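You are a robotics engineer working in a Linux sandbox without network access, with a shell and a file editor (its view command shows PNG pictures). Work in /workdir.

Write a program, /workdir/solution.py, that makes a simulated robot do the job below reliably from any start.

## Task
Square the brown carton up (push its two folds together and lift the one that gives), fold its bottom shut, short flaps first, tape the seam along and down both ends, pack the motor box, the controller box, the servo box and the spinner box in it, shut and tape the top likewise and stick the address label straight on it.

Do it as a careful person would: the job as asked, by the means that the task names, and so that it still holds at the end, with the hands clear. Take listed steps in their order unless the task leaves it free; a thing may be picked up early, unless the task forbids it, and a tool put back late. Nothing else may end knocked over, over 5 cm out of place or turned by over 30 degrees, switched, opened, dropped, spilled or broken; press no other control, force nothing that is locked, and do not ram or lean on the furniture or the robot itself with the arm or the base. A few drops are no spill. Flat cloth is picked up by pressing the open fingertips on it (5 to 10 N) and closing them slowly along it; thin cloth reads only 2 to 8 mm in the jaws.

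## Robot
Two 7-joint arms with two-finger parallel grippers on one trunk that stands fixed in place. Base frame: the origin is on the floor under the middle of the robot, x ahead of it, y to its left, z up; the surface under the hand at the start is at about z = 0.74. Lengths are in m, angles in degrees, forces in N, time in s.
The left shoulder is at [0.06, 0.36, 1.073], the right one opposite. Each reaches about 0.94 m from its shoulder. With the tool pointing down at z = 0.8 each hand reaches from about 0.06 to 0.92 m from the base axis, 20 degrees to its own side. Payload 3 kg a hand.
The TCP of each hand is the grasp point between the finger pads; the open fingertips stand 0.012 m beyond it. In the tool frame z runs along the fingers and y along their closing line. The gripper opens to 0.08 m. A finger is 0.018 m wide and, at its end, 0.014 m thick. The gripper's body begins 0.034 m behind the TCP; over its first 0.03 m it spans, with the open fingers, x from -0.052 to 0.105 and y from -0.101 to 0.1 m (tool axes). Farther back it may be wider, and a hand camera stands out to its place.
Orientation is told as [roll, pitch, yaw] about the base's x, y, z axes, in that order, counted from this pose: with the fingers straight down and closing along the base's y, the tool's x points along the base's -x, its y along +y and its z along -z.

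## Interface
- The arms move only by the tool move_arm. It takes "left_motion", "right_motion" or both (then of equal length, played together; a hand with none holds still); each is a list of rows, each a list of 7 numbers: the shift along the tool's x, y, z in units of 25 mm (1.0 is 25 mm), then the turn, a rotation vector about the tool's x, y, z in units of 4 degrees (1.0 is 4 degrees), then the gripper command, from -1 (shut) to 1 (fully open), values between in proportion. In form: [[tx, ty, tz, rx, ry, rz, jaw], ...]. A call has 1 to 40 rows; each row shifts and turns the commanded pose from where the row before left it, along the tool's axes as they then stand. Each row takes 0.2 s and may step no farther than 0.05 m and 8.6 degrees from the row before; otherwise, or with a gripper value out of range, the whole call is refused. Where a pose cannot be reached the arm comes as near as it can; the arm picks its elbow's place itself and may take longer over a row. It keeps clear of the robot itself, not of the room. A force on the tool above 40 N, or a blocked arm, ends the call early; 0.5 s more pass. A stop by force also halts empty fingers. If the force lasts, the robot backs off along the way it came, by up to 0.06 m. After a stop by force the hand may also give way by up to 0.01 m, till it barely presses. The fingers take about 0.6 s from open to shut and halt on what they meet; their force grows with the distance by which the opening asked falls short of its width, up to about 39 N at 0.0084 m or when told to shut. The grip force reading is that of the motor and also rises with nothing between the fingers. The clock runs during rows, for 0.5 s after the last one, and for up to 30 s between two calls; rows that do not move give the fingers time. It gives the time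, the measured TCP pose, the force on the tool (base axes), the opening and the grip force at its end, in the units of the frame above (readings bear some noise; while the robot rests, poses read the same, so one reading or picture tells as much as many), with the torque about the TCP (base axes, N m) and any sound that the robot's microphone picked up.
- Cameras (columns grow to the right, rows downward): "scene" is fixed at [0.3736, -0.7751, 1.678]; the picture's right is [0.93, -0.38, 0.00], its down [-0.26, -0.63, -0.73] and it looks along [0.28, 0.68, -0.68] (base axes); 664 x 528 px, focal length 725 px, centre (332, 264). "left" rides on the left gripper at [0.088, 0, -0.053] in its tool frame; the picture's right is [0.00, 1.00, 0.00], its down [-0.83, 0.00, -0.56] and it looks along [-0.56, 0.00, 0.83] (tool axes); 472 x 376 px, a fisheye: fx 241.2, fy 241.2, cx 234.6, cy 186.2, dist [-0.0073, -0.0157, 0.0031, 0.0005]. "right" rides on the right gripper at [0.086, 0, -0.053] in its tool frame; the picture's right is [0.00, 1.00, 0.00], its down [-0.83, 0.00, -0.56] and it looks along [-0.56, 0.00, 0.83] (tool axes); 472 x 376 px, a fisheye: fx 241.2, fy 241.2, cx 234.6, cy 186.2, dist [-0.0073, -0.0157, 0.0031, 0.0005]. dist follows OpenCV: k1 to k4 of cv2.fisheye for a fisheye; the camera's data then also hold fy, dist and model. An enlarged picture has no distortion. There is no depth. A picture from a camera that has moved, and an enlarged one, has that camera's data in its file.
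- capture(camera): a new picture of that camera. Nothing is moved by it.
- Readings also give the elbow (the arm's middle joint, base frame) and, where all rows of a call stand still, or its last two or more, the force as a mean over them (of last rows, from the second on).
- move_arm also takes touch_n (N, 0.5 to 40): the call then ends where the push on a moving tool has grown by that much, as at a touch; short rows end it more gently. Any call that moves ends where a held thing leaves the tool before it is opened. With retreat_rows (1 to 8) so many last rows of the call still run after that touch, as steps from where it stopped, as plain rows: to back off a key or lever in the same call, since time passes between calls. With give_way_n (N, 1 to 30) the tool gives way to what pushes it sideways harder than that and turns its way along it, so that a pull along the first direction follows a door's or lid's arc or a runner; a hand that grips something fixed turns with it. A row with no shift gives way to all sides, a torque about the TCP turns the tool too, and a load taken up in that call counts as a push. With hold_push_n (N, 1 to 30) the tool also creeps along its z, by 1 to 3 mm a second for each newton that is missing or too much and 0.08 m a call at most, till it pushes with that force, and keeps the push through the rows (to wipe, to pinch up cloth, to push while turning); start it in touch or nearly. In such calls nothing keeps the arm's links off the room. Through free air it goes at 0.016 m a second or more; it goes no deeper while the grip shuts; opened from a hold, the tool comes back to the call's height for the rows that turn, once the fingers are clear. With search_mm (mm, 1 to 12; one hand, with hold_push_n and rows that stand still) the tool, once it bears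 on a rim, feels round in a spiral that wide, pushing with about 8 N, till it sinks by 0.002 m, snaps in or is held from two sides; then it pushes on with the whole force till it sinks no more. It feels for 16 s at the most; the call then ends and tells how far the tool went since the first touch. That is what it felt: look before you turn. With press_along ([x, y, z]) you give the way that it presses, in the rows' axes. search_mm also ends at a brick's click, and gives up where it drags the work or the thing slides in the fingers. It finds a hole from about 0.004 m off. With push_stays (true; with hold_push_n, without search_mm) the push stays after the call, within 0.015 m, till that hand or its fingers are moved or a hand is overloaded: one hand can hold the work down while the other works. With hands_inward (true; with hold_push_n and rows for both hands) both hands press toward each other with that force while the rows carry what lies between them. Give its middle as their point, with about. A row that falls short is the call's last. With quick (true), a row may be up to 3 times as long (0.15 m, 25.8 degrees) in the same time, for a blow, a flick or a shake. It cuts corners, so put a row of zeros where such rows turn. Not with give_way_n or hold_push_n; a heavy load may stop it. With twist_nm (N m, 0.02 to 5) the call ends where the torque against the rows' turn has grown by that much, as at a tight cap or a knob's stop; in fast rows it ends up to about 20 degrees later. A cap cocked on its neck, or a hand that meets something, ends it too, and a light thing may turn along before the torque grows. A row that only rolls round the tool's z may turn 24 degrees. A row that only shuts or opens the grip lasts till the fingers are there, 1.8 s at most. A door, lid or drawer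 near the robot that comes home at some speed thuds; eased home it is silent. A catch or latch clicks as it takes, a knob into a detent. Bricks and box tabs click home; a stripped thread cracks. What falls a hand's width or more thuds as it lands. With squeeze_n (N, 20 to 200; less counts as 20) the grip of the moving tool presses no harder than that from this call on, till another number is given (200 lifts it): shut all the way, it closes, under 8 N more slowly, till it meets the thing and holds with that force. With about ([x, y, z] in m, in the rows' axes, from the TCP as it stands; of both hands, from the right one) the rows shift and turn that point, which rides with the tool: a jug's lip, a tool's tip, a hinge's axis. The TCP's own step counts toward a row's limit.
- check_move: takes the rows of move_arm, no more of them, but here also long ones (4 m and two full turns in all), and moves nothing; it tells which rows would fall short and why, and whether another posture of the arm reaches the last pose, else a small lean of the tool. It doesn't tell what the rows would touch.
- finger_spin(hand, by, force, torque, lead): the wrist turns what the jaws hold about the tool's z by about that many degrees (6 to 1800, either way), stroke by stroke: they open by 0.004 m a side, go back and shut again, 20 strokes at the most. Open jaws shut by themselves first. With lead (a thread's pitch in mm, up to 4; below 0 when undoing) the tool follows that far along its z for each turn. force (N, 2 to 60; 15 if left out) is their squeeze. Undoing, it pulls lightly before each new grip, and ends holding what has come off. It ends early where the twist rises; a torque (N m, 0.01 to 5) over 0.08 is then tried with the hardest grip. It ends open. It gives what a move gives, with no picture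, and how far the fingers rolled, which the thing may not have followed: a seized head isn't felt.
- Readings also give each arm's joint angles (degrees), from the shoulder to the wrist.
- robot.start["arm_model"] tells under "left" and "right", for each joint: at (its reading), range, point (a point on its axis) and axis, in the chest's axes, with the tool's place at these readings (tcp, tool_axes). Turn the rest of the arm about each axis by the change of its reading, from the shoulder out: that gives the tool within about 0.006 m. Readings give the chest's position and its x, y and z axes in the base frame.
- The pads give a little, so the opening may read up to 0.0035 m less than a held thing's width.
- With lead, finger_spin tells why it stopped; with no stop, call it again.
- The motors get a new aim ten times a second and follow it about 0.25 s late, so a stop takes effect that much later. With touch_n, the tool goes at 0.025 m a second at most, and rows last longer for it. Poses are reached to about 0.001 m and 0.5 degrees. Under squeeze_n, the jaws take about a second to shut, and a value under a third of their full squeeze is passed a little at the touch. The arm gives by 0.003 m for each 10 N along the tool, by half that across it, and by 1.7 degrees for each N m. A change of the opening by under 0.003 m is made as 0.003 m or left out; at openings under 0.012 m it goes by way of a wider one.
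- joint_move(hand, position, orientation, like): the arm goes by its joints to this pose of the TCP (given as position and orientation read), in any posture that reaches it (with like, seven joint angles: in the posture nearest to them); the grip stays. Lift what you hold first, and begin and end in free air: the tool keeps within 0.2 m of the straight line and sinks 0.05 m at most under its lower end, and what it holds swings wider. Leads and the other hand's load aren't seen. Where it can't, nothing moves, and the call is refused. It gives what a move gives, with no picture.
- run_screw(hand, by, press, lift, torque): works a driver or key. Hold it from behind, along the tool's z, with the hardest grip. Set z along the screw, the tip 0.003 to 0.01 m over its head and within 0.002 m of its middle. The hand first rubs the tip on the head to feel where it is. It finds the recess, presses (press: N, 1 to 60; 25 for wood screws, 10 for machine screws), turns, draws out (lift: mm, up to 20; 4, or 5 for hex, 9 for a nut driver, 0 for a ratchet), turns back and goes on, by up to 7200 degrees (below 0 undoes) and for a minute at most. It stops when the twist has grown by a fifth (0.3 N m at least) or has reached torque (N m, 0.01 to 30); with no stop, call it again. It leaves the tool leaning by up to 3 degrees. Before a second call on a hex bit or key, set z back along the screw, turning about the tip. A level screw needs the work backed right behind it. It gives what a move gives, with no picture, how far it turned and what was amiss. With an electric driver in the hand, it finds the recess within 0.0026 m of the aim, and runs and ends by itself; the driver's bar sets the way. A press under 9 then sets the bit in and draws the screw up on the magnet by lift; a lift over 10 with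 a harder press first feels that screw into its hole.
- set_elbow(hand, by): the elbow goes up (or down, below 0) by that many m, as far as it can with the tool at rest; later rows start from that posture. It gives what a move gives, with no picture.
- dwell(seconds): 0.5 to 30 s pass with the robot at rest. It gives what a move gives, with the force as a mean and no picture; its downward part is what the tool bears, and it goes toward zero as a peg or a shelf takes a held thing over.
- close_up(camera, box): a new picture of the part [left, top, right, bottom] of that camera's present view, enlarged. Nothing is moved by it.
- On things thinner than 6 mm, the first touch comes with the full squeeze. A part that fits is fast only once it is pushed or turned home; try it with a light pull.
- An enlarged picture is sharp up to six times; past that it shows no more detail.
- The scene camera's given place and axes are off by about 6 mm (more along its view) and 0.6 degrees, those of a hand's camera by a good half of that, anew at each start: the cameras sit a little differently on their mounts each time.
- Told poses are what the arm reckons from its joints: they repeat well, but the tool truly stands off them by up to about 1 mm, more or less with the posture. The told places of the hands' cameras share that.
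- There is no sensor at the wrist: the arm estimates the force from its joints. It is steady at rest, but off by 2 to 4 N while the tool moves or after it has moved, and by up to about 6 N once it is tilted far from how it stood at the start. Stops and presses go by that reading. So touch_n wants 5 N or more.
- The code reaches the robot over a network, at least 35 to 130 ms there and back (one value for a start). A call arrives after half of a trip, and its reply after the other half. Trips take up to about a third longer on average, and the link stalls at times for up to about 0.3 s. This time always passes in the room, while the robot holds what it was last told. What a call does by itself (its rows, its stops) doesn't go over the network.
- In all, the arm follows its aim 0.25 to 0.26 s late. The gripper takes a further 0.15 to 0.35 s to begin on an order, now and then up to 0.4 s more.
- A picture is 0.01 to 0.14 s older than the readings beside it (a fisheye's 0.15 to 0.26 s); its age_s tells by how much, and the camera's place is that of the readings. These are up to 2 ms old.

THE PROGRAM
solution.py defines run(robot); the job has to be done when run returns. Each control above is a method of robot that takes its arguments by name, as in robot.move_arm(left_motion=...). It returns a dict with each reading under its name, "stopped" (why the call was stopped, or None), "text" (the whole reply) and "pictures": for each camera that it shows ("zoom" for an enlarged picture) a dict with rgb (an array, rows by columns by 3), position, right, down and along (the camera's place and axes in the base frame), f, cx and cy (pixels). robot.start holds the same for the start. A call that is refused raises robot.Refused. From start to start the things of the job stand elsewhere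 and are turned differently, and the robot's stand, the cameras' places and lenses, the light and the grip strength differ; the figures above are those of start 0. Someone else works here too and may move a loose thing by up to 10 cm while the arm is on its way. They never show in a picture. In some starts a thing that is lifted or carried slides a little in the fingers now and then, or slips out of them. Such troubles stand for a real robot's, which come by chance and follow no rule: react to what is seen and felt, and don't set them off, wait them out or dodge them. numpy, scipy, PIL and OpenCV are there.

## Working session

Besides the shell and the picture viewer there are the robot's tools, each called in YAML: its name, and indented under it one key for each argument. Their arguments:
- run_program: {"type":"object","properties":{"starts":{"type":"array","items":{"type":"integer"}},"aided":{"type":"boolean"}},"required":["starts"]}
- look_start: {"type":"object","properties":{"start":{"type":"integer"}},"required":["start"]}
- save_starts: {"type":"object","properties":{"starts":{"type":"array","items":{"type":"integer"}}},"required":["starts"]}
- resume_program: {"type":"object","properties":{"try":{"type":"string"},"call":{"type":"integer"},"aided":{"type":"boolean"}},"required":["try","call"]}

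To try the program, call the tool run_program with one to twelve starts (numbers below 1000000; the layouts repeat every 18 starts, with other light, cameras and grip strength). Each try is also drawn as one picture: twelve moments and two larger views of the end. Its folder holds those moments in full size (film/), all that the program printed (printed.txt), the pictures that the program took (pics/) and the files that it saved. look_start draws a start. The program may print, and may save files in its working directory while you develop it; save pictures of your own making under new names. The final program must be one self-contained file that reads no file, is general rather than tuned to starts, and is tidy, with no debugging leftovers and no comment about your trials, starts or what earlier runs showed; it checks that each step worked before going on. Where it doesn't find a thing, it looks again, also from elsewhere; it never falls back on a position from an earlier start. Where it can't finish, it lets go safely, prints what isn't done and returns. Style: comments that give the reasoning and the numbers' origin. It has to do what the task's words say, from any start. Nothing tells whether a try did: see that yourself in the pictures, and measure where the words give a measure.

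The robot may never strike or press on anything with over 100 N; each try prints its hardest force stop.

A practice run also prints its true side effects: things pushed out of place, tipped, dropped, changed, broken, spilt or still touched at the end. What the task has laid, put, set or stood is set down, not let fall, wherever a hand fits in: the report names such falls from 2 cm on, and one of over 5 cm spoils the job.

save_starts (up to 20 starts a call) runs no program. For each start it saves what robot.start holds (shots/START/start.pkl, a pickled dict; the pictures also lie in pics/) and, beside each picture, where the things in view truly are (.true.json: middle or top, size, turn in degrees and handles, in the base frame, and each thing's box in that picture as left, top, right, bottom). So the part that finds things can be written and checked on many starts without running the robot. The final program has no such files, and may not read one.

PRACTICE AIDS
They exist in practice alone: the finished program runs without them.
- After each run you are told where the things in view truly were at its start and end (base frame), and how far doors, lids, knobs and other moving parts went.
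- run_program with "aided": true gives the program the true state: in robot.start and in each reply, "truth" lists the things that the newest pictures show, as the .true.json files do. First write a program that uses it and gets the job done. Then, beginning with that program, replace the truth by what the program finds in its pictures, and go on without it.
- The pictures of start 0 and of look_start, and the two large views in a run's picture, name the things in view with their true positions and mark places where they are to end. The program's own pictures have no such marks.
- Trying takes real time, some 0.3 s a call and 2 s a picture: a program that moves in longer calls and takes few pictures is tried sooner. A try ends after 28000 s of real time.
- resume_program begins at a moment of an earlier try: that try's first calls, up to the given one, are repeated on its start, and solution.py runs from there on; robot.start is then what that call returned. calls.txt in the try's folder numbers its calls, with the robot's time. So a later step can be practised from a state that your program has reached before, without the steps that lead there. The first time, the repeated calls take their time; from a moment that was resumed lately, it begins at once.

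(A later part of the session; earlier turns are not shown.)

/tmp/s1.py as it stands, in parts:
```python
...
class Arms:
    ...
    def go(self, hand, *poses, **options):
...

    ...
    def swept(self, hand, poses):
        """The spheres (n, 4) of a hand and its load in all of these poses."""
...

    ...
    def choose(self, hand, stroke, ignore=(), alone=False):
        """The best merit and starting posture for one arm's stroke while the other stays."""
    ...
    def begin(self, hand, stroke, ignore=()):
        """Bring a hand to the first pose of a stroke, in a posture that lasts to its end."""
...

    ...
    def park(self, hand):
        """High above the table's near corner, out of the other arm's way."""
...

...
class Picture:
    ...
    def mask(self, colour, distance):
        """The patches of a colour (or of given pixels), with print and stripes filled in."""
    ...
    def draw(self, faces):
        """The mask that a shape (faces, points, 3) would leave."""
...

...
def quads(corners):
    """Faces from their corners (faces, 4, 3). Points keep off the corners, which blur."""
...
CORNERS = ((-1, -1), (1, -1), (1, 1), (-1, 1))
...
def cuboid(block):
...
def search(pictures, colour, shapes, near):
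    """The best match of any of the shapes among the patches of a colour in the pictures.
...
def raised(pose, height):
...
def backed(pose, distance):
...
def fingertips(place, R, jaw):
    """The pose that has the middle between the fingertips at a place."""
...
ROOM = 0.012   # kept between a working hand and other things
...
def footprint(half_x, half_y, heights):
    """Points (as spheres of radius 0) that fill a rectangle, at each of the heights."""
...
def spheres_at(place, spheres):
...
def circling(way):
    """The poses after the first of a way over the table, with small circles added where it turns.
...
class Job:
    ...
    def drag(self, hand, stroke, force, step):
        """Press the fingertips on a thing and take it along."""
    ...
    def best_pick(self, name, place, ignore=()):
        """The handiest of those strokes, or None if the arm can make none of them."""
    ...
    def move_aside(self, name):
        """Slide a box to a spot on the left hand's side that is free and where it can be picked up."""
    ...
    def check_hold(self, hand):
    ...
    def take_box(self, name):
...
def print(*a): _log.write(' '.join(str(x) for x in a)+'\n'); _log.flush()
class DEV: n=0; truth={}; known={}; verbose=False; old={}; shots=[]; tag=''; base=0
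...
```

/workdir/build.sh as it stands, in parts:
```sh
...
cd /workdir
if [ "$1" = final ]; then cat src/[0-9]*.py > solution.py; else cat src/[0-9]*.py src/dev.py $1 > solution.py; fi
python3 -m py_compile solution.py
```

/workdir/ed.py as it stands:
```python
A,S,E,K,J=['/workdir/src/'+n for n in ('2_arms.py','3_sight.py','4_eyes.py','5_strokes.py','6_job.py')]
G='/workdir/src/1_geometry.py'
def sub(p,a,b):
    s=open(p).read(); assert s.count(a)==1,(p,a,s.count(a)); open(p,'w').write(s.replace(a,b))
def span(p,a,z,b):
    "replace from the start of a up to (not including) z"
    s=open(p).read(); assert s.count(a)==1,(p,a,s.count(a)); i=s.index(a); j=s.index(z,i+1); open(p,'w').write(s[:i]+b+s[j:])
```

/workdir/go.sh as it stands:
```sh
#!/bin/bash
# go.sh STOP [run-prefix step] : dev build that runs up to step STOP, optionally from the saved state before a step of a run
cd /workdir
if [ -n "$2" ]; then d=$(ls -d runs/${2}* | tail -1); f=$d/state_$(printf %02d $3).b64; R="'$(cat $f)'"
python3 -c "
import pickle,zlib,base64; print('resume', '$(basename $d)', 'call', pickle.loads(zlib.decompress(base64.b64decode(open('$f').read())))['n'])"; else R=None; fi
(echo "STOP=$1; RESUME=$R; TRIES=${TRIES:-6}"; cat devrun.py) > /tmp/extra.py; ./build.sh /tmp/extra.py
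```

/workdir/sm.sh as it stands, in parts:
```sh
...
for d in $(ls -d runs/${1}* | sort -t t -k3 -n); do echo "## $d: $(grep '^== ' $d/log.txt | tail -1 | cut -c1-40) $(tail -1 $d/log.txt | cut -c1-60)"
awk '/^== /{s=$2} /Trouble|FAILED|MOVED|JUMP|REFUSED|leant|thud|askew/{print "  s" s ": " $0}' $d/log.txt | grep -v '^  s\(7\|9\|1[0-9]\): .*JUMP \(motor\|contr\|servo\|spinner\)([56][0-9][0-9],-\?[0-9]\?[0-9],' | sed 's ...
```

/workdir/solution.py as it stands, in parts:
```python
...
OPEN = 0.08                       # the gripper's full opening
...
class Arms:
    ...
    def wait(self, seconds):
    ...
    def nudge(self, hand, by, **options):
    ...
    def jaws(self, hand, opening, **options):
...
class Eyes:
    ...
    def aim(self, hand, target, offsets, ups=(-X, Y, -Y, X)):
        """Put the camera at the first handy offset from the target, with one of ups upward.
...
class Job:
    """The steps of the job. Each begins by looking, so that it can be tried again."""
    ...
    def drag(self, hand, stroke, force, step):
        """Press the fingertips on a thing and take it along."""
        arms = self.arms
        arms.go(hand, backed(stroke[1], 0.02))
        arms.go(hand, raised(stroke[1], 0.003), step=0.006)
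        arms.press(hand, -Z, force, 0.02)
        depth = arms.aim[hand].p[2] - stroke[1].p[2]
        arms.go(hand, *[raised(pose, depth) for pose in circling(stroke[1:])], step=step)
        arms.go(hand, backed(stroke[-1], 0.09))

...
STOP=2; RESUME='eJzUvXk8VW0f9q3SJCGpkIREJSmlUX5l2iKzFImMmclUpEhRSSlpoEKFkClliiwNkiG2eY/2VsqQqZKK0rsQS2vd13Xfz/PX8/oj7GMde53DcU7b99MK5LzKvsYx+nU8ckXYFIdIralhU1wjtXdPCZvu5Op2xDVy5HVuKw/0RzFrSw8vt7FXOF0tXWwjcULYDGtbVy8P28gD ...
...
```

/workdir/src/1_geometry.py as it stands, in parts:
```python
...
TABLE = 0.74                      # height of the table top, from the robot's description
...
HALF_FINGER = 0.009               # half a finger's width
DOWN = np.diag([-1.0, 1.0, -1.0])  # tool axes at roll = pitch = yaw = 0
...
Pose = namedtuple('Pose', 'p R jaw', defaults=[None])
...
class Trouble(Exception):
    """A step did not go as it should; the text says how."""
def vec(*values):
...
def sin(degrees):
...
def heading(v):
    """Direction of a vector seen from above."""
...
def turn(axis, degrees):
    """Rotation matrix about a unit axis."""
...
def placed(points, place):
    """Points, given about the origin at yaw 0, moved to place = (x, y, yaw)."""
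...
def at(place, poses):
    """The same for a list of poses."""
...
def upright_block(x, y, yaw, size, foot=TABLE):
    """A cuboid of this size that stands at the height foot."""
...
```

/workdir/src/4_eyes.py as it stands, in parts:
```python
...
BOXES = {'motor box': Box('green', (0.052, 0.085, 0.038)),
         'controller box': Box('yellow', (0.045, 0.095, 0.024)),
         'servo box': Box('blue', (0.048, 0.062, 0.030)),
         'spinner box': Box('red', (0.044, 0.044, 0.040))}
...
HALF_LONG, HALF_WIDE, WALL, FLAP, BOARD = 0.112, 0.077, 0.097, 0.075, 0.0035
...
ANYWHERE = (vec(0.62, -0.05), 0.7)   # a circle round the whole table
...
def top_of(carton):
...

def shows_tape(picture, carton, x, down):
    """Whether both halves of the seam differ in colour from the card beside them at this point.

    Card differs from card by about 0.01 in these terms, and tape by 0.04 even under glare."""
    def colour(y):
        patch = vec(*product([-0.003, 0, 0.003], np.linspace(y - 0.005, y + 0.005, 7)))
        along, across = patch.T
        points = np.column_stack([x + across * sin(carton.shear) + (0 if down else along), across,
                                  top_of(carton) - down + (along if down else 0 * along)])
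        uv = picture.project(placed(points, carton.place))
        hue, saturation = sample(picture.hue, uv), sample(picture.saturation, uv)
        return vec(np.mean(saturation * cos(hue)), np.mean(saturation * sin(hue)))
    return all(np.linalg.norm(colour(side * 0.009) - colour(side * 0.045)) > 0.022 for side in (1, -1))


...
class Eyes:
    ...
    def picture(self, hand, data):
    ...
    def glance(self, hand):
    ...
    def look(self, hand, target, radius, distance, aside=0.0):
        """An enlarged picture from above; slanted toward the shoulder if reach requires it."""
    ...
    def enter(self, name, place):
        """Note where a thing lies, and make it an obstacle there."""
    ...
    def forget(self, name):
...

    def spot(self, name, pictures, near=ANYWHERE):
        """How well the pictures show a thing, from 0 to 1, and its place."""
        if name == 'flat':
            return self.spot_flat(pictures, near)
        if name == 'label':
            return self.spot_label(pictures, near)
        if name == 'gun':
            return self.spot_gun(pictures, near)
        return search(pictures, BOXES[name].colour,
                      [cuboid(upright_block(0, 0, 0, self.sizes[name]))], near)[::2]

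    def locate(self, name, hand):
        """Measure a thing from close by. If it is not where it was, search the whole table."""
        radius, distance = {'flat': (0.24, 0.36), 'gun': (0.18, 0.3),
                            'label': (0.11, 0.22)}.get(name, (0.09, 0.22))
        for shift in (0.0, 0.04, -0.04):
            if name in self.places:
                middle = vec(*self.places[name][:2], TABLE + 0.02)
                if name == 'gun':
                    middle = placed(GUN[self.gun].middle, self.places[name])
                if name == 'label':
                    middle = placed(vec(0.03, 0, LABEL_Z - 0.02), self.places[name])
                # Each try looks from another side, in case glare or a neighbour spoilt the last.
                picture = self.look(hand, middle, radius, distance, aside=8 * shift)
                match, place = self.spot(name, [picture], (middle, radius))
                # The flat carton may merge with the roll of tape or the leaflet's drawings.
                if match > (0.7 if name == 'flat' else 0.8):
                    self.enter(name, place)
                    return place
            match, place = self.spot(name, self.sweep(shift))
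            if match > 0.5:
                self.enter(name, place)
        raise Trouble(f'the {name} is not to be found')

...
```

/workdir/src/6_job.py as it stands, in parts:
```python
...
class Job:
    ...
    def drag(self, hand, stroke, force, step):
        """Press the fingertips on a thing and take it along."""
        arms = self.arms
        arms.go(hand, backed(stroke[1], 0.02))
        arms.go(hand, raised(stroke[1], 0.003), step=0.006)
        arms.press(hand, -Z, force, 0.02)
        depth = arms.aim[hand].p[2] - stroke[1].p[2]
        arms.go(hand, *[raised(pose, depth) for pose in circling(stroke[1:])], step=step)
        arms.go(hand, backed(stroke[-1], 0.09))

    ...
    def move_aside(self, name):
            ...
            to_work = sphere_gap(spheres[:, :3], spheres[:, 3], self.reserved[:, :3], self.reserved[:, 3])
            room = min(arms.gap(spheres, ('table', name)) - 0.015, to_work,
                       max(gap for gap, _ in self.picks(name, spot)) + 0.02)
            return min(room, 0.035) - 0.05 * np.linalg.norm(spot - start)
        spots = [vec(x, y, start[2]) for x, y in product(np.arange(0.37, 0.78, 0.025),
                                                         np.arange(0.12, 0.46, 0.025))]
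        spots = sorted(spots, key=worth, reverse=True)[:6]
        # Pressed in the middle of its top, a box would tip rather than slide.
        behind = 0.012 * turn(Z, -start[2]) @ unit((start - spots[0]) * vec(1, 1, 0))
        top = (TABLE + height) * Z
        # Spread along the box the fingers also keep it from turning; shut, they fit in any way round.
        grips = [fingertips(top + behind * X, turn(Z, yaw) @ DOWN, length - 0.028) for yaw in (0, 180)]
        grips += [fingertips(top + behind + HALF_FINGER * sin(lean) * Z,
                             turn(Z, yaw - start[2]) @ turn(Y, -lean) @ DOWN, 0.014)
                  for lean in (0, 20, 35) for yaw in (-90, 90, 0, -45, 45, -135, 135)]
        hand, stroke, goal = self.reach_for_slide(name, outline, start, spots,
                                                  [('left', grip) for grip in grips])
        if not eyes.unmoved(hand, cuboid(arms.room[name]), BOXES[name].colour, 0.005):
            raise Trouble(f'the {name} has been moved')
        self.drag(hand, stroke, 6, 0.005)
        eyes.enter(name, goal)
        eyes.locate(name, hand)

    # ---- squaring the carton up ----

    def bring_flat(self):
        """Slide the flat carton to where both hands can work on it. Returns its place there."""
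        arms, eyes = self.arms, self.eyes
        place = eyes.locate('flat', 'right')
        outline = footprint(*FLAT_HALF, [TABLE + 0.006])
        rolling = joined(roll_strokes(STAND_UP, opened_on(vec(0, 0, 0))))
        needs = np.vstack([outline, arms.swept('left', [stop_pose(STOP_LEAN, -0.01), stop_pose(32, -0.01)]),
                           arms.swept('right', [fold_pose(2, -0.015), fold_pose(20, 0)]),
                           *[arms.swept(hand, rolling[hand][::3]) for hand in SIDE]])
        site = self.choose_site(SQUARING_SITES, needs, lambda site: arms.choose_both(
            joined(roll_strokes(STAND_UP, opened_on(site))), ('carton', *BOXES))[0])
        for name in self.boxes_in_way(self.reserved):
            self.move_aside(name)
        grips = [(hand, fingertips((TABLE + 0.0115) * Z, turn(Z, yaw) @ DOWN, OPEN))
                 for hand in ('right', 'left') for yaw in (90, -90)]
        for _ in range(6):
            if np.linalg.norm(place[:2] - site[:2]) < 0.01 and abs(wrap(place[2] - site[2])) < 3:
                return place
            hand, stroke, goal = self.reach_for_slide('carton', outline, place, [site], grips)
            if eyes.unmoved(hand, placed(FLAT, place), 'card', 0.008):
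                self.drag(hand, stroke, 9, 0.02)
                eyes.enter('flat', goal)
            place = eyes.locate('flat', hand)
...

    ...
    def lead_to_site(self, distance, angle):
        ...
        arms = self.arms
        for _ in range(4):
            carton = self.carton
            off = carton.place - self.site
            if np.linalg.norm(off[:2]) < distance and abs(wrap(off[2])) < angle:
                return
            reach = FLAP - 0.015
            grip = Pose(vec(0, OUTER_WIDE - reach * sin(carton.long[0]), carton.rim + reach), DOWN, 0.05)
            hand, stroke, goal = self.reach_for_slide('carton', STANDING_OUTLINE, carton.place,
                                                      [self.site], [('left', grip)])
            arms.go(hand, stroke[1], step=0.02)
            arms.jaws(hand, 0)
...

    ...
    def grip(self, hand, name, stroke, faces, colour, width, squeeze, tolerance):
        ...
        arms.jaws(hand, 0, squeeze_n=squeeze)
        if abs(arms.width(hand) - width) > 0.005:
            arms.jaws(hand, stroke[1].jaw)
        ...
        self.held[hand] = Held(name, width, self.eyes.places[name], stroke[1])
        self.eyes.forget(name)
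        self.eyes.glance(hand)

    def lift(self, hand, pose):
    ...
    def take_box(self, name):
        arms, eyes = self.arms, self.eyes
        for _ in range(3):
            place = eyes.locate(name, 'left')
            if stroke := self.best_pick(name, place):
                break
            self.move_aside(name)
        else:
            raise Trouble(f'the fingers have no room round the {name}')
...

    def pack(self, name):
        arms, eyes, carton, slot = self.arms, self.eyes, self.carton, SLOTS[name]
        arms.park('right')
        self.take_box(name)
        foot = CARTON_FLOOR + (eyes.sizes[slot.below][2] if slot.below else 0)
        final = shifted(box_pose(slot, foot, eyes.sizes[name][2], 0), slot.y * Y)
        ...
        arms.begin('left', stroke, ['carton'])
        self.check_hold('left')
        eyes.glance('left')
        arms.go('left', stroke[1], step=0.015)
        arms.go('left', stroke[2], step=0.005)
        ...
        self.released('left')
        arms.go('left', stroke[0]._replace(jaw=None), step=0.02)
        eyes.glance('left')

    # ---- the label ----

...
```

```bash
cd /workdir && for r in 082 083; do grep -v '^  \[[0-9]*\][jd].*| $' runs/${r}_start13/log.txt | sed 's/; the commanded pose[^|]*//' | cut -c1-140 | grep -A32 -m1 'F.*R.*lw=[89]' | grep -v '| $'; echo; done
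```

```text
  [120]m L 422,48,756 F-2,14,-0 w30 R 446,-165,911 F-2,-10,20 w80  | lw=86 C=436,-76,746,y-84,t2
  [121]m L 420,62,758 F-1,8,0 w30 R 443,-132,912 F-3,-6,21 w80  | lw=99 C=437,-77,747,y-84,t3
  [122]m L 517,196,953 F-0,1,1 w30  | C=437,-77,742,y-84,t0
  [123]m R 432,-55,875 F1,-2,3 w80  | lw=134 C=435,-84,742,y-83,t0
  [124]m R 432,-53,872 F-0,-3,2 w80  | lw=135
  [125]m R 432,-51,872 F-0,-4,6 w80  | C=435,-83,742,y-83,t0
  [126]m R 432,-50,872 F-1,-5,10 w80  | C=436,-82,742,y-83,t0
  [127]m R 432,-49,871 F0,-6,12 w80  | C=436,-81,742,y-83,t0
  [128]m R 433,-48,871 F-0,-6,14 w80  | C=436,-80,742,y-83,t0
  [130]m R 445,-174,975 F-1,-0,-2 w80  | lw=90
carton 0.87 [  0.436  -0.081 -83.29 ] sh1 [-0. -0.] [ 0. -0.] err -0.4,-0.1,-0.3 true lw90 [0, 0, 0, 0, 0, 0, 0, 0]
== 2 stand it up (after call 138, t=195.7, real 40)
  [145]m L 421,47,824 F0,12,3 w45 R 450,-208,823 F-1,-10,-1 w45  | lw=87 C=435,-76,742,y-83,t0
  [146]m L 422,44,905 F0,13,4 w45 R 449,-206,905 F0,-11,-2 w45  | lw=89 C=360,-89,905,y-83,t90
  [147]m L 422,44,865 F0,13,6 w45 R 450,-206,866 F-0,-10,-0 w45  | C=360,-89,866,y-83,t90
  [148]m L 420,52,866 F2,1,6 w45 R 450,-214,865 F-2,1,-0 w45  | C=360,-90,864,y-83,t90
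carton 0.93 [  0.437  -0.081 -82.422] sh1 [ 0. -0.] [0. 0.] err 1.2,0.2,0.6 true lw89 [0, 0, 0, 0, 0, 0, 0, 0]
END 161 238.9 real 58

  [341]m L 423,110,758 F-0,3,-0 w30 R 436,-97,906 F0,-6,0 w80  | lw=93 C=434,-29,744,y-86,t1
  [342]m R 437,-97,903 F0,-5,2 w80  | C=434,-28,743,y-86,t0
  [343]m R 437,-96,901 F-1,-4,4 w80  | lw=94 C=434,-29,742,y-86,t0
  [347]m L 422,126,759 F1,4,-1 w30 R 435,-66,895 F0,-6,2 w80  | lw=110 C=434,-33,744,y-86,t1
  [348]m L 524,258,954 F-1,-0,0 w30  | lw=106 C=433,-26,742,y-86,t0
[349]m R 429,12,865 F-1,-3,2 w80  | lw=132 C=432,0,742,y-88,t0 JUMP servo(522,171,755,y0,t0)
  [350]m R 429,14,863 F-0,-4,3 w80  | lw=133 C=432,1,742,y-88,t0
  [351]m R 429,17,861 F-1,-2,3 w80  | lw=134 servo(522,174,755,y0,t0)
  [352]m R 429,19,860 F-0,-4,3 w80  | lw=135 C=432,2,742,y-88,t0
  [353]m R 429,20,859 F-2,-5,7 w80  | C=432,3,742,y-88,t0
  [354]m R 429,21,859 F-3,-7,10 w80  | C=433,4,742,y-88,t0
  [355]m R 430,22,859 F-2,-8,12 w80  |  servo(523,177,755,y-1,t0)
  [356]m R 430,23,859 F-2,-8,12 w80  | C=433,5,742,y-88,t0
  [358]d  | C=433,6,742,y-88,t0
  [359]m R 437,-108,964 F1,-1,-0 w80  | lt=1 lw=91 C=434,7,742,y-88,t0
carton 0.89 [  0.433   0.008 -88.187] sh-1 [-0. -0.] [ 0. -0.] err -0.5,-0.3,-0.2 true lw91 [0, 0, 0, 0, 0, 1, 0, 0]
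  [376]m L 430,134,904 F3,12,4 w45 R 438,-117,905 F-2,-11,-2 w45  | lw=90 C=358,6,905,y-88,t90
  [377]m L 430,134,865 F1,12,6 w45 R 438,-117,865 F-2,-10,0 w45  | C=358,6,865,y-88,t90
  [378]m L 429,142,866 F4,1,6 w45 R 438,-126,866 F-2,2,-2 w45  | C=357,6,864,y-88,t90
carton 0.90 [  0.435   0.008 -87.908] sh-0 [ 0. -0.] [0. 0.] err 1.2,-0.4,0.1 true lw90 [0, 0, 0, 0, 0, 1, 0, 0]
END 392 583.4 real 43
```

```bash
cd /workdir && sed -n '/^== 18/,/^== 19/p' runs/081_start0/log.txt | grep -v '^  \[[0-9]*\][jd].*| $' | cut -c1-150; grep -h 'fit_label' runs/081_*/log.txt | cut -c11- | tr '\n' ';' | sed 's/\(0\.[0-9][0-9]\)[0-9]\{8,\}/\1/g'; sed -n '/^LABEL_ASIDE/,$p' src/5_strokes.py;  sed -n '/^def label_axes/,/^class Eyes/p' src/4_eyes.py; sed -n '/def label_on/,$p' src/4_eyes.py
```

```text
== 18 stick the label on (after call 694, t=1069.3, real 620)
  [699]m R 450,-330,1100 F1,0,3 w50  | 
spot label 0.96 [  0.888   0.305 -10.314] err -0.1,0.1,-0.3
  [710]m L 801,321,965 F-1,-1,-1 w56  | 
  [711]m L 830,315,826 F-1,-3,-2 w29  | 
  [712]m L 850,311,826 F-1,-3,-2 w29  | 
  [713]m L 850,311,835 F0,-2,-1 w12  |  label(889,305,823,y-100,t11)
  [714]m L 850,311,835 F1,-2,-1 w0  |  label(890,305,826,y-100,t8)
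  [715]m L 845,313,845 F-1,-2,-1 w0  |  label(884,307,831,y-100,t19)
  [716]m L 790,322,935 F-1,-3,-2 w0  |  label(823,318,907,y-100,t41)
  [717]m L 790,323,935 F-1,-2,-2 w0  | 
  [718]j L 743,283,889 F-1,-2,0 w0 q52,44,-49,108,84,32,-138  |  label(761,277,852,y-90,t66)
  [719]j L 721,211,931 F-2,-2,-1 w0 q42,28,-30,112,33,25,-92  |  label(734,207,891,y-84,t74)
  [720]j L 698,117,1039 F-1,-1,-1 w0 q33,14,-12,115,-17,21,-45  |  label(718,117,1002,y-83,t63)
  [721]j L 652,60,1011 F0,-1,-1 w0 q25,14,2,118,-42,23,-23  |  label(673,62,975,y-86,t61)
  [722]j L 606,11,1000 F-0,-3,-0 w0 q16,14,18,120,-68,26,-0  |  label(631,13,966,y-90,t55)
  [723]m L 606,11,1001 F0,-3,0 w0  | 
  [724]m L 606,10,931 F-0,-1,0 w0  |  label(631,12,897,y-90,t56)
fit_label [-0.0027  0.0011  0.5413  4.7159] 0.9998090093039753 0.8893280632411067
  [730]m L 608,49,914 F1,-2,-1 w0  |  label(633,51,880,y-90,t56)
  [731]m L 577,49,862 F1,-2,3 w1  | C=610,-67,790,y180,t90 label(615,51,852,y-90,t1)
  [732]m L 581,50,864 F0,-1,-1 w14  | lt=98 C=611,-67,790,y180,t90 label@l(3,20,34)
  [733]d  |  label(618,52,851,y-90,t15)
  [734]m L 561,50,867 F-0,-2,-1 w14  |  label(598,52,852,y-90,t16)
  [735]m L 532,50,905 F1,-2,-1 w14  |  label(557,52,871,y-90,t44)
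  [739]m R 450,-329,1100 F0,2,1 w50  | 
  [740]j L 641,90,953 F0,-1,-0 w14 q20,19,10,116,-61,40,27  |  label(656,101,914,y-50,t58)
  [741]j L 668,112,974 F-2,-1,1 w14 q20,24,8,100,-27,58,24  |  label(669,118,932,y-18,t73)
  [742]j L 652,62,1008 F-3,1,1 w14 q19,30,6,85,6,76,23  |  label(640,54,967,y0,t92)
fit_label [0.0033 0.0543 0.3873] 0.03277988361539694 0.09506398537477148
label_on None ([0.641, 0.053, 0.967], -1.0, 94)
Trouble: the label is not on the carton.
  [745]j L 588,92,1068 F-2,1,1 w14 q20,5,4,115,15,56,-14  |  label(585,98,1027,y-9,t80)
  [746]j L 505,157,1087 F-2,-1,-0 w14 q21,-20,1,144,25,36,-51  |  label(511,156,1043,y-26,t86)
  [747]d  |  label(511,160,1043,y-28,t81)
  [749]j R 489,-226,1092 F0,1,2 w50 q14,-24,0,143,12,50,-21  |  label(503,150,1042,y-22,t99)
  [750]j R 506,-136,1087 F-1,2,-2 w50 q24,-18,1,143,23,35,-47  |  label(506,160,1041,y-26,t84)
carton 0.91 [ 0.609  0.01  -0.204] sh-3 [98. 98.] [90. 87.] err 0.7,0.0,-0.2 true lw87 [96, 97, 90, 90, 98, 98, 90, 90]
  [753]j L 590,93,1069 F-2,-0,-0 w14 q19,5,5,114,16,56,-14  |  label(574,87,1027,y-31,t99)
  [754]j L 652,62,1008 F-4,1,1 w14 q23,30,1,84,8,77,21  |  label(631,49,971,y37,t87)
fit_label [ 0.0001  0.0399 -0.0088] 0.062061322497229406 0.07078039927404718
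label_on None ([0.632, 0.05, 0.969], 37.0, 86)
  [757]m L 652,62,1007 F-3,1,1 w0  |  label(633,59,968,y-2,t94)
  [758]j L 674,83,1002 F-2,-1,1 w0 q20,22,9,102,-30,52,10  |  label(677,97,960,y-34,t72)
  [759]j L 606,10,1001 F-1,-2,-0 w0 q17,14,17,120,-67,26,-1  |  label(632,19,967,y-84,t55)
  [760]m L 607,11,1000 F-1,-2,0 w0  | 
  [761]m L 607,10,930 F0,-2,-2 w0  |  label(633,20,895,y-83,t55)
fit_label [-0.0024  0.003  10.1644  4.4635] 0.9975728817257083 0.8843085106382979
  [768]m L 609,48,914 F1,-2,-0 w0  |  label(635,50,878,y-90,t55)
  [769]m L 577,49,864 F1,-4,5 w0  | C=610,-67,791,y180,t90 label(617,50,853,y-90,t1)
  [770]m L 581,49,864 F-0,-1,-1 w14  | C=615,-67,790,y180,t90 motor(612,39,763,y0,t0) controller(612,37,793,y-180,t0) servo(613,-40,758,y-90,t0) spinn
  [771]d  |  label(618,50,850,y-90,t4)
  [772]m L 562,49,866 F-0,-2,-2 w14  |  label(615,50,840,y-90,t0)
  [773]m L 532,49,904 F0,-2,-1 w14  | 
  [776]m R 450,-330,1100 F2,3,2 w50  | 
  [777]j L 668,81,968 F-0,-3,-1 w14 q14,20,14,114,-76,34,38  | lb=96
fit_label [ 0.0074  0.0411 -0.0057] 1.0 1.0
label_on [ 0.0074  0.0411 -0.0057] ([0.615, 0.05, 0.84], -90.0, 0)
== 19 press the label down (after call 781, t=1205.1, real 724)
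[-0.0027  0.0011  0.5413  4.7159] 0.99 0.88;[0.0033 0.0543 0.3873] 0.03 0.09;[ 0.0001  0.0399 -0.0088] 0.06 0.07;[-0.0024  0.003  10.1644  4.4635] 0.99 0.88;[ 0.0074  0.0411 -0.0057] 1.0 1.0;[ 0.0077  0.0412 -0.1091] 0.99 1.0;[ 0.0009 -0.0001  0.4975  4.7356] 0.99 0.89;[ 0.0011  0.0398 -0.0959] 1.0 1.0;[ 0.0012  0.0399 -0.0125] 1.0 1.0;[0.0044 0.0028 0.51   4.3457] 1.0 0.89;[-0.0121  0.0423  2.5635] 1.0 1.0;[-0.0122  0.042   2.558 ] 1.0 1.0;[0.0055 0.0048 0.1107 4.4446] 0.99 0.89;[ 0.0028  0.037  -0.2324] 1.0 1.0;[ 0.0033  0.0369 -0.3814] 1.0 1.0;[ 0.0044 -0.0029  0.6633  4.3203] 1.0 0.89;[ 0.0041  0.0426 -0.1293] 0.99 1.0;[ 0.0041  0.0425 -0.041 ] 0.99 1.0;[ 0.0018 -0.0007  0.1851  4.4492] 1.0 0.89;[0.0003 0.0398 0.4166] 1.0 1.0;[-0.0001  0.0399  0.4969] 1.0 1.0;[0.0035 0.0005 0.063  4.4706] 0.99 0.90;[-0.0001  0.0409  0.3515] 1.0 1.0;[-0.0001  0.0407  0.2965] 1.0 1.0;[ 0.0004 -0.0011  0.5733  4.4798] 1.0 0.89;[0.0018 0.0403 0.9768] 1.0 1.0;[0.0017 0.04   1.0262] 1.0 1.0;LABEL_ASIDE = 0.04   # the leaflet shows the label on one long flap, lengthwise and centred


def stick_stroke(carton, side, slid=(0, 0, 0)):
    """Swing the label down about its far end; free the fingers from it and leave.

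    The hand makes up for how the label has slid in it."""
    def about_end(angle, radius=0.072):
        return label_pose(LABEL_LENGTH / 2 - radius * cos(angle), LABEL_ASIDE,
                          top_of(carton) + radius * sin(angle), 50, side, 0)
    # It first waits above the seam, where the other hand's camera sees card all round it.
    down = [*[shifted(about_end(57), vec(0, y, z))
              for y, z in ((-LABEL_ASIDE, 0.09), (-LABEL_ASIDE, 0.02), (0, 0.02), (0, 0.005))],
            *map(about_end, (57, 48, 40, 30, 20, 12, 9))]
    # The upper finger lifts off while the lower one, on the glue, stays and then slides back.
    opened = shifted(down[-1], 0.007 * vec(sin(50), 0, cos(50)), 0.014)
    free = [opened, shifted(opened, vec(-0.02, 0, 0.002)), shifted(opened, vec(-0.05, 0, 0.04))]

    def made_up(pose):
        axes = label_axes(pose, side)
        back = axes.R @ turn(Z, -slid[2]) @ axes.R.T
        # Slid inward by more than 3 mm, it must not bring the fingers down on the carton.
        shift = axes.R @ vec(max(slid[0], -0.003), slid[1], 0)
        return Pose(axes.p + back @ (pose.p - axes.p - shift), back @ pose.R, pose.jaw)
    return [at(carton.place, map(made_up, part)) for part in (down, free)]


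def label_axes(pose, side):
    """At the fingertips that hold the label: x along it, z out of its printed face."""
    return Pose(pose.p + TIP * pose.R[:, 2], pose.R @ vec([0, side, 0], [0, 0, side], [1, 0, 0]))


def fit_label(picture, carton, shape, guess, spread):
    """Fit the label as a pale patch before the carton's top; None if it is not there."""
    top = picture.draw(placed(quads([[(x * (HALF_LONG - 0.004), y * (HALF_WIDE - 0.002), top_of(carton))
                                      for x, y in CORNERS]]), carton.place))
    brown = np.median(picture.saturation[top & picture.seen])
    pale = picture.mask(top & picture.seen & (picture.saturation < brown / 2), 0.24)
    found = fit(guess, spread, [(picture, pale, shape)])
    print('fit_label', found, picture.cover(shape(found), pale), picture.agreement(shape(found), pale))
    seen = picture.cover(shape(found), pale) > 0.85 and picture.agreement(shape(found), pale) > 0.6
    return found if seen else None


class Eyes:
    def label_on(self, carton, expected):
        """The label's place on the carton's top, in the carton's axes; None if it is not there."""
        def shape(x):
            return placed(placed(LABEL + (top_of(carton) - LABEL_Z) * Z, x), carton.place)
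        picture = self.look('left', shape(expected).mean((0, 1)), 0.11, 0.24)
        return fit_label(picture, carton, shape, expected, (0.02, 0.02, 10))
```

```bash
cd /workdir && grep -n "print(" src/[0-9]*.py | cut -c1-120; sed -i -E "s/^( *print\('(squeeze|slid|wall|fit_label)'.*)$/\1  # DEV/" src/4_eyes.py src/6_job.py; sed -i 's/then cat src\/\[0-9\]\*.py > solution.py/then cat src\/[0-9]*.py | grep -v "# DEV$" > solution.py/' build.sh; cat build.sh; sed -n 1,30p src/1_geometry.py; sed -n 176,238p src/3_sight.py; sed -n '/^Slot\|^# ---- pack/,/^def peel_stroke/p' src/5_strokes.py | head -50
```

```text
src/4_eyes.py:171:    print('fit_label', found, picture.cover(shape(found), pale), picture.agreement(shape(found), pale)
src/6_job.py:23:def footprint(half_x, half_y, heights):
src/6_job.py:29:STANDING_OUTLINE = footprint(OUTER_LONG, OUTER_WIDE, [TABLE + 0.01, TABLE + 0.07])
src/6_job.py:217:        outline = footprint(width / 2, length / 2, [TABLE + height / 2])
src/6_job.py:250:        outline = footprint(*FLAT_HALF, [TABLE + 0.006])
src/6_job.py:320:            print('squeeze', squeeze(), full, push)
src/6_job.py:410:                           footprint(OUTER_LONG, OUTER_WIDE + FLAP, [TABLE + 0.01]),
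src/6_job.py:635:        print('slid', slid, free)
src/6_job.py:650:        print('wall', wall, free)
src/6_job.py:787:            print(f'The label lies askew by {abs(self.label[2]):.0f} degrees.')
src/6_job.py:842:                print(f'Trouble: {trouble}.')
src/6_job.py:858:            print(f'Cannot {what}: {trouble}. Not done:', '; '.join(name for name, _ in steps[index:]))
src/6_job.py:861:    print('The carton is packed, taped and labelled.')
#!/bin/bash
# build.sh [extra.py] : dev build (src parts + dev hooks + extra); build.sh final : the plain file
cd /workdir
if [ "$1" = final ]; then cat src/[0-9]*.py | grep -v "# DEV$" > solution.py; else cat src/[0-9]*.py src/dev.py $1 > solution.py; fi
python3 -m py_compile solution.py
"""Square up a flat carton, tape its bottom, pack four boxes, tape its top and label it.

The file has four parts: geometry, the arms (kinematics and planning), sight, and the job.
Lengths are in m, angles in degrees, forces in N, all in the robot's base frame.
"""
from collections import namedtuple
from contextlib import suppress
from itertools import product

import cv2
import numpy as np
from scipy.spatial.transform import Rotation

# ======================================================================================
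# Geometry
# ======================================================================================

X, Y, Z = np.eye(3)
TABLE = 0.74                      # height of the table top, from the robot's description
SIDE = {'left': 1, 'right': -1}   # sign of y on each hand's own side
OTHER = {'left': 'right', 'right': 'left'}
OPEN = 0.08                       # the gripper's full opening
TIP = 0.012                       # the fingertips stand this far beyond the TCP
HALF_FINGER = 0.009               # half a finger's width
DOWN = np.diag([-1.0, 1.0, -1.0])  # tool axes at roll = pitch = yaw = 0

# A pose of the TCP: place, tool axes as columns, and opening (None: as it is).
Pose = namedtuple('Pose', 'p R jaw', defaults=[None])
# A cuboid: middle, axes as columns, half sizes.
Block = namedtuple('Block', 'centre R half')
            # A mask may be a little too fat or thin all round; that must not shift the fit.
            if scale < 0.004:
                miss -= np.clip(np.median(miss), -0.001, 0.001)
            weight = 1 / (1 + (miss / scale) ** 2) / (2 * scale)
            rows.append((moved * slope[use]).sum(-1).T * (metres * weight)[:, None])
            misses.append(miss * weight)
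        x -= spread * np.linalg.lstsq(np.vstack(rows), np.concatenate(misses), rcond=None)[0]
    return x


# ---- shapes, as arrays (faces, points round each face, 3) ----

def quads(corners):
    """Faces from their corners (faces, 4, 3). Points keep off the corners, which blur."""
    corners = np.asarray(corners, float)
    t = np.linspace(0.02, 0.98, RIM // 4)[:, None]
    sides = corners[:, :, None] * (1 - t) + np.roll(corners, -1, 1)[:, :, None] * t
    return sides.reshape(-1, RIM, 3)


CORNERS = ((-1, -1), (1, -1), (1, 1), (-1, 1))
UNIT_CUBE = quads([np.roll([[a, b, end] for a, b in CORNERS], axis, 1)
                   for axis in range(3) for end in (-1, 1)])


def cuboid(block):
    return block.centre + (UNIT_CUBE * block.half) @ block.R.T


def disc(centre, radius):
    angles = np.linspace(0, 360, RIM, endpoint=False)
    return (centre + radius * np.column_stack([cos(angles), sin(angles), 0 * angles]))[None]


def search(pictures, colour, shapes, near):
    """The best match of any of the shapes among the patches of a colour in the pictures.

    Each shape is given about its middle; near = (point, radius) limits where it may be.
    Returns (match, index of the shape, place), with match 0 where there is nothing."""
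    best = (0.0, None, None)
    for picture in pictures:
        mask = picture.mask(colour, picture.position[2] - TABLE)
        tries = []
        for outline in outlines(mask):
            moments = cv2.moments(outline)
            if moments['m00'] < 60:
                continue
            for index, shape in enumerate(shapes):
                middle = picture.on_level(vec(moments['m10'], moments['m01']) / moments['m00'],
                                          shape[..., 2].mean())
                if np.linalg.norm(middle[:2] - near[0][:2]) < near[1]:
                    place = max(((*middle[:2], yaw) for yaw in range(0, 360, 8)),
                                key=lambda place: picture.cover(placed(shape, place), mask))
                    tries.append((picture.match(placed(shape, place), mask), index, place))
        for _, index, place in sorted(tries, reverse=True)[:3]:
            def shape_at(x, shape=shapes[index]):
                return placed(shape, x)
            place = fit(place, (0.05, 0.05, 30), [(picture, mask, shape_at)])
            best = max(best, (picture.match(shape_at(place), mask), index, place),
                       key=lambda found: found[0])
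    return best


Slot = namedtuple('Slot', 'y below lengthwise offset depth')
SLOTS = {'motor box': Slot(0.031, None, False, 0.029, 0.006),
         'controller box': Slot(0.029, 'motor box', False, 0.028, 0.006),
         'servo box': Slot(-0.0525, None, True, -0.014, 0.0),
         'spinner box': Slot(-0.051, 'servo box', False, -0.005, 0.006)}
CARTON_FLOOR = TABLE + BOARD


def box_pose(slot, foot, height, jaw):
    """The hand on a box that stands at the origin, with the jaws along x.

    It leans by 15 degrees, which keeps its camera above the carton's rim."""
    return Pose(vec(0, -slot.offset, foot + height - slot.depth),
                frame(vec(0, -sin(15), -cos(15)), -Y), jaw)


def label_pose(x, y, z, pitch, side, jaw):
    """Fingertips at a place, one above the other, pointing along +x and down by pitch."""
    return fingertips(vec(x, y, z), frame(vec(cos(pitch), 0, -sin(pitch)), side * Y), jaw)


def peel_stroke(side):
```

```bash
cd /workdir && grep -n -B14 '^Slot = ' src/5_strokes.py | cut -c1-130; sed -n 176,203p src/4_eyes.py; grep -h -i "left the tool" runs/0[5-8]*/log.txt | grep ' L ' | cut -c1-60 | head; grep -l -i "L .*left the tool" runs/0[5-8]*/log.txt
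```

```text
201-    grip = Pose(vec(-0.043, 0, 0.767), turn(Z, way_round) @ DOWN, 0.0)
202-    length, half, nose = 0.29, 0.027, GUN_ROLLER[0] + ROLLER
203-    arc = [Pose(vec(nose - length * sin(angle) + half * cos(angle), GUN_GRIP.p[1],
204-                    TABLE + 0.002 + length * cos(angle) + half * sin(angle)),
205-                turn(Y, -30) @ turn(Z, 180) @ grip.R, 0.0) for angle in (5, 14, 22, *range(30, 91, 10))]
206-    return [grip, raised(grip, 0.21), raised(grip, 0.29)], [raised(arc[0], 0.025), *arc[1:]]
207-
208-
209-# The gripper's body is 0.2 m long in a carton of 0.22 m, and the short flaps need 75 mm at each
210-# end, so the boxes go in two stacks across the middle. For each: its y there, the box that it
211-# goes on, whether the jaws span its length, how far from its middle toward the hand's camera
212-# (that is, -y) it is held, and how far below its top.
213-# The servo box passes the controller box with 7 mm to spare if both touch their walls, so they
214-# are aimed 1 mm into them. It is held high, since the hand's back comes down on that stack.
215:Slot = namedtuple('Slot', 'y below lengthwise offset depth')
class Eyes:
    """Aims the hand cameras, finds the things and enters them in the arms' room."""

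    def __init__(self, arms):
        self.arms = arms
        self.mount = {hand: np.zeros(6) for hand in SIDE}
        self.white, self.first = {}, {}
        for hand in SIDE:
            data = arms.robot.start['pictures'][hand]
            # Most of the bright half of the first picture is grey table and wall.
            pixels = np.asarray(data['rgb'], float)[40:240, 90:380].reshape(-1, 3)
            self.white[hand] = np.median(pixels[pixels.mean(1) > np.median(pixels.mean(1))], 0)
            self.first[hand] = self.picture(hand, data)
        self.views = []    # the latest two pictures of the opened carton
        self.places = {}   # name -> (x, y, yaw) as last seen
        self.sizes = {name: box.size for name, box in BOXES.items()}   # as each now lies
        self.gun = 'lying'                 # its attitude
        self.doubted = vec(0, 0, 0)        # the middle of what a glance last took for moved
        # Till they are seen, wall and loose things are taken at the worst they could be.
        arms.room['left wall'] = upright_block(0.6, 0.62, 0, (2, 0.2, 1.5))
        arms.room['unseen low'] = upright_block(0.65, 0, 0, (0.9, 1.4, 0.08))
        arms.room['unseen high'] = upright_block(1.05, 0, 0, (0.4, 1.4, 0.28))

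    # ---- taking pictures ----

    def picture(self, hand, data):
        return Picture(data, self.arms.pose(hand), self.mount[hand], self.white[hand])

[669]j L 751,12,1028 F-1,-0,-0 w26 q7,38,28,78,-27,54,-60 ST
[488]m L 558,352,850 F0,-0,-1 w4 q2,20,-1,126,0,50,-0 STOP s
[530]j L 634,261,938 F0,-2,0 w45 q14,17,-5,115,4,52,27 STOP 
[361]m L 666,263,835 F1,0,-0 w35 q8,29,1,120,-28,23,-112 STO
runs/066_start0/log.txt
runs/075_start5/log.txt
runs/077_start11/log.txt
runs/077_start4/log.txt
```

```bash
cd /workdir && python3 - <<'EOF'
from ed import *
span(E,"""        return search(pictures, BOXES[name].colour,
                      [cuboid""","""    def locate(self""","""        return self.spot_box(name, pictures, near)

""")
sub(E,"""    def spot(self, name, pictures, near=ANYWHERE):""","""    def spot_box(self, name, pictures, near=ANYWHERE):
        colour, size = BOXES[name]
        width, length, height = size
        match, _, place = search(pictures, colour, [cuboid(upright_block(0, 0, 0, size))], near)
        # Dropped, it may stand on a side or an end. For the spinner box that makes no difference.
        if match < 0.9 and width != length:
            sizes = ((height, length, width), (height, width, length))
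            tipped = search(pictures, colour, [cuboid(upright_block(0, 0, 0, size)) for size in sizes], near)
            if tipped[0] > max(match + 0.05, 0.8):
                match, size, place = tipped[0], sizes[tipped[1]], tipped[2]
        if match > 0.5:
            self.sizes[name] = size
        return match, place

    def spot(self, name, pictures, near=ANYWHERE):""")
sub(E,"aside=8 * shift)","aside=14 * shift)")
sub(E,"""def shows_tape(picture""","""def top_face(carton):
    \"\"\"The carton's top or its opening, a little short of the edges.\"\"\"
    return placed(quads([[(x * (HALF_LONG - 0.004), y * (HALF_WIDE - 0.002), top_of(carton))
                          for x, y in CORNERS]]), carton.place)


def shows_inside(picture, carton, colour):
    \"\"\"Whether 4 square cm or more of a colour show through the carton's opening.\"\"\"
    distance = picture.position[2] - TABLE
    pixels = np.count_nonzero(picture.draw(top_face(carton)) & picture.mask(colour, distance))
    print('inside', colour, round(pixels * (distance / picture.f) ** 2 * 1e4, 1))  # DEV
    return pixels * (distance / picture.f) ** 2 > 4e-4


def shows_tape(picture""")
sub(E,"""    top = picture.draw(placed(quads([[(x * (HALF_LONG - 0.004), y * (HALF_WIDE - 0.002), top_of(carton))
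                                      for x, y in CORNERS]]), carton.place))
""","""    top = picture.draw(top_face(carton))
""")
# dragging
sub(J,"""        arms.go(hand, *[raised(pose, depth) for pose in circling(stroke[1:])], step=step)
""","""        arms.go(hand, *[raised(pose, depth) for pose in stroke[2:]], step=step, swing=4)
""")
sub(J,"self.drag(hand, stroke, 9, 0.02)","self.drag(hand, stroke[:2] + circling(stroke[1:]), 9, 0.02)")
sub(J,"behind = 0.012 * turn","behind = 0.018 * turn")
sub(J,"turn(Z, yaw - start[2]) @ turn(Y, -lean) @ DOWN, 0.014)","turn(Z, yaw - start[2]) @ turn(Y, -lean) @ DOWN, 0.0)")
sub(J,"""    # ---- squaring the carton up ----
""","""    def topple(self, name):
        \"\"\"Tip a box that has landed on a narrow face over its lower edge, toward the freer side.\"\"\"
        arms, eyes = self.arms, self.eyes
        width, length, height = eyes.sizes[name]
        edge, options = vec(width / 2, 0, TABLE), []
        landing = footprint(height / 2, length / 2, [TABLE + width / 2]) + vec((width + height) / 2, 0, 0, 0)
        for way, yaw, lean in product((0, 180), (0, 180), (0, -20)):
            place = eyes.places[name] + vec(0, 0, way)
            grip = fingertips((TABLE + height + HALF_FINGER * sin(-lean)) * Z,
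                              turn(Y, lean) @ turn(Z, yaw) @ DOWN, 0.02)
            # 10 degrees past its balance it falls by itself.
            arc = [Pose(edge + turn(Y, angle) @ (grip.p - edge), turn(Y, angle) @ grip.R, grip.jaw)
                   for angle in np.linspace(0, heading(vec(height, width)) + 10, 5)]
            stroke = at(place, [backed(grip, 0.09), *arc])
            gap = min(arms.gap(spheres_at(place, landing), ('table', name)),
                      arms.gap(arms.swept('left', stroke[:2]), ('table', name)),
                      arms.gap(arms.swept('left', stroke[2:]), (name,)))
            options.append((min(arms.choose('left', stroke, [name])[0], gap / ROOM), stroke, place))
        merit, stroke, place = max(options, key=lambda option: option[0])
        if merit < 0.1:
            return self.move_aside(name)
        arms.begin('left', stroke, [name])
        self.drag('left', stroke, 5, 0.005)
        eyes.enter(name, vec(*spheres_at(place, landing).mean(0)[:2], place[2]))

    # ---- squaring the carton up ----
""")
sub(J,"""        for _ in range(3):
            place = eyes.locate(name, 'left')
            if stroke := self.best_pick(name, place):
                break
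            self.move_aside(name)
""","""        for _ in range(4):
            place = eyes.locate(name, 'left')
            if eyes.sizes[name] != BOXES[name].size:
                self.topple(name)
            elif stroke := self.best_pick(name, place):
                break
            else:
                self.move_aside(name)
""")
sub(J,"""        arms.park('right')
        self.take_box(name)
""","""        colour = BOXES[name].colour
        arms.park('right')
        # If it has slipped out of the fingers, it may have fallen in.
        if self.tried and shows_inside(eyes.look('left', top_face(carton).mean((0, 1)), 0.14, 0.28), carton, colour):
            return eyes.forget(name)
        self.take_box(name)
""")
sub(J,"""        self.check_hold('left')
        eyes.glance('left')
""","""        self.check_hold('left')
""")
sub(J,"""        arms.go('left', stroke[0]._replace(jaw=None), step=0.02)
        eyes.glance('left')
""","""        arms.go('left', stroke[0]._replace(jaw=None), step=0.02)
        if not shows_inside(eyes.glance('left'), carton, colour):
            raise Trouble(f'the {name} is not in the carton')
""")
sub(J,"""        self.eyes.forget(name)
        self.eyes.glance(hand)
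""","""        self.eyes.forget(name)
""")
sub(J,"""        if abs(arms.width(hand) - width) > 0.005:""","""        # The pads give by up to 3.5 mm, and the spinner box is 4 mm narrower on its side.
        if not -0.009 < arms.width(hand) - width < 0.005:""")
EOF
grep -n "def heading" -A3 src/1_geometry.py; grep -n "def top_of" -A3 src/4_eyes.py; grep -n -B12 -A6 "left the tool" runs/066_start0/log.txt | grep -A18 -B1 '\[66[0-9]\]' | cut -c1-150 | tail -22; grep '^== ' runs/066_start0/log.txt | tail -3
```

```text
57:def heading(v):
58-    """Direction of a vector seen from above."""
59-    return np.degrees(np.arctan2(v[1], v[0]))
60-
140:def top_of(carton):
141-    return carton.rim + 0.003
142-
143-
624-  [659]m L 811,91,855 F-2,1,0 w66  | 
625-  [660]d  | 
626-  [662]m L 810,91,810 F-1,-2,-0 w66  | 
627-  [663]m L 810,91,775 F-2,0,1 w66  | 
628-  [664]m L 810,91,775 F-2,-0,1 w43  | 
629-  [665]d  |  spinner@l(-0,-0,15)
630-  [667]m L 812,92,925 F1,-0,0 w43  | 
631-  [668]j L 800,55,1057 F-0,1,-1 w43 q-1,43,38,71,-40,56,-98  | 
632:[669]j L 751,12,1028 F-1,-0,-0 w26 q7,38,28,78,-27,54,-60 STOP stopped (left hand): the held thing left the tool; the commanded pose is now the me
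633:Trouble: stopped (left hand): the held thing left the tool; the commanded pose is now the measured one.
634-  [670]j L 782,47,976 F-1,-1,-0 w0 q3,47,32,73,-36,56,-91  | 
635-  [671]j L 811,92,924 F-0,-0,-0 w0 q-2,56,37,67,-47,59,-121  | 
636-  [672]m L 810,90,924 F-0,-1,0 w0  | 
637-  [673]d  | 
638-  [675]m L 810,91,800 F-1,-0,-1 w0  | 
639-  [676]m L 810,90,772 F-0,-1,0 w0  | 
== 10 pack the controller box (after call 560, t=861.0, real 443)
== 11 pack the servo box (after call 589, t=899.9, real 466)
== 12 pack the spinner box (after call 648, t=982.2, real 517)
```

```bash
cd /workdir && python3 - <<'EOF'
from ed import *
sub(J,"""        arms = self.arms
        # The right hand first:""","""        arms = self.arms
        arms.wait(1)   # fingers that have lost their load are still closing
        # The right hand first:""")
EOF
cat > drop.py <<'EOF'
#!/usr/bin/env python3
"""drop.py RUN STEP STOP 'DROPS dict' : dev build in which the first grip of the named boxes ends in a test drop.
DROPS: name -> (x, y, z, tilt about the jaws' line); x None: over its own place"""
import sys,subprocess
run,step,stop,drops=sys.argv[1:5]
subprocess.run(['./go.sh',stop,run,step])
open('solution.py','a').write('''
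DROPS=%s
_take=Job.take_box
def _take2(s,name):
    _take(s,name)
    if name not in DROPS: return
    x,y,z,tilt=DROPS.pop(name); a=s.arms; P=a.aim['left']
    R=P.R@turn(Y,tilt)
    goal=Pose(vec(P.p[0] if x is None else x,P.p[1] if y is None else y,z),R,0)
    a.begin('left',[raised(goal,0.1),goal],['carton']); a.go('left',goal,step=0.02)
    print('TEST DROP',name); a.jaws('left',OPEN); a.wait(1); a.nudge('left',0.08*Z); a.jaws('left',0); a.wait(1)
    s.check_hold('left')
Job.take_box=_take2
'''%drops)
EOF
chmod +x drop.py; ./drop.py 081_start17 9 13 "{'motor box':(0.62,0.3,0.83,65),'servo box':(0.62,0.3,0.81,65),'spinner box':(0.6,0.13,0.96,0),'controller box':(0.76,0.03,0.95,30)}"
```

```text
resume 081_start17 call 344
```

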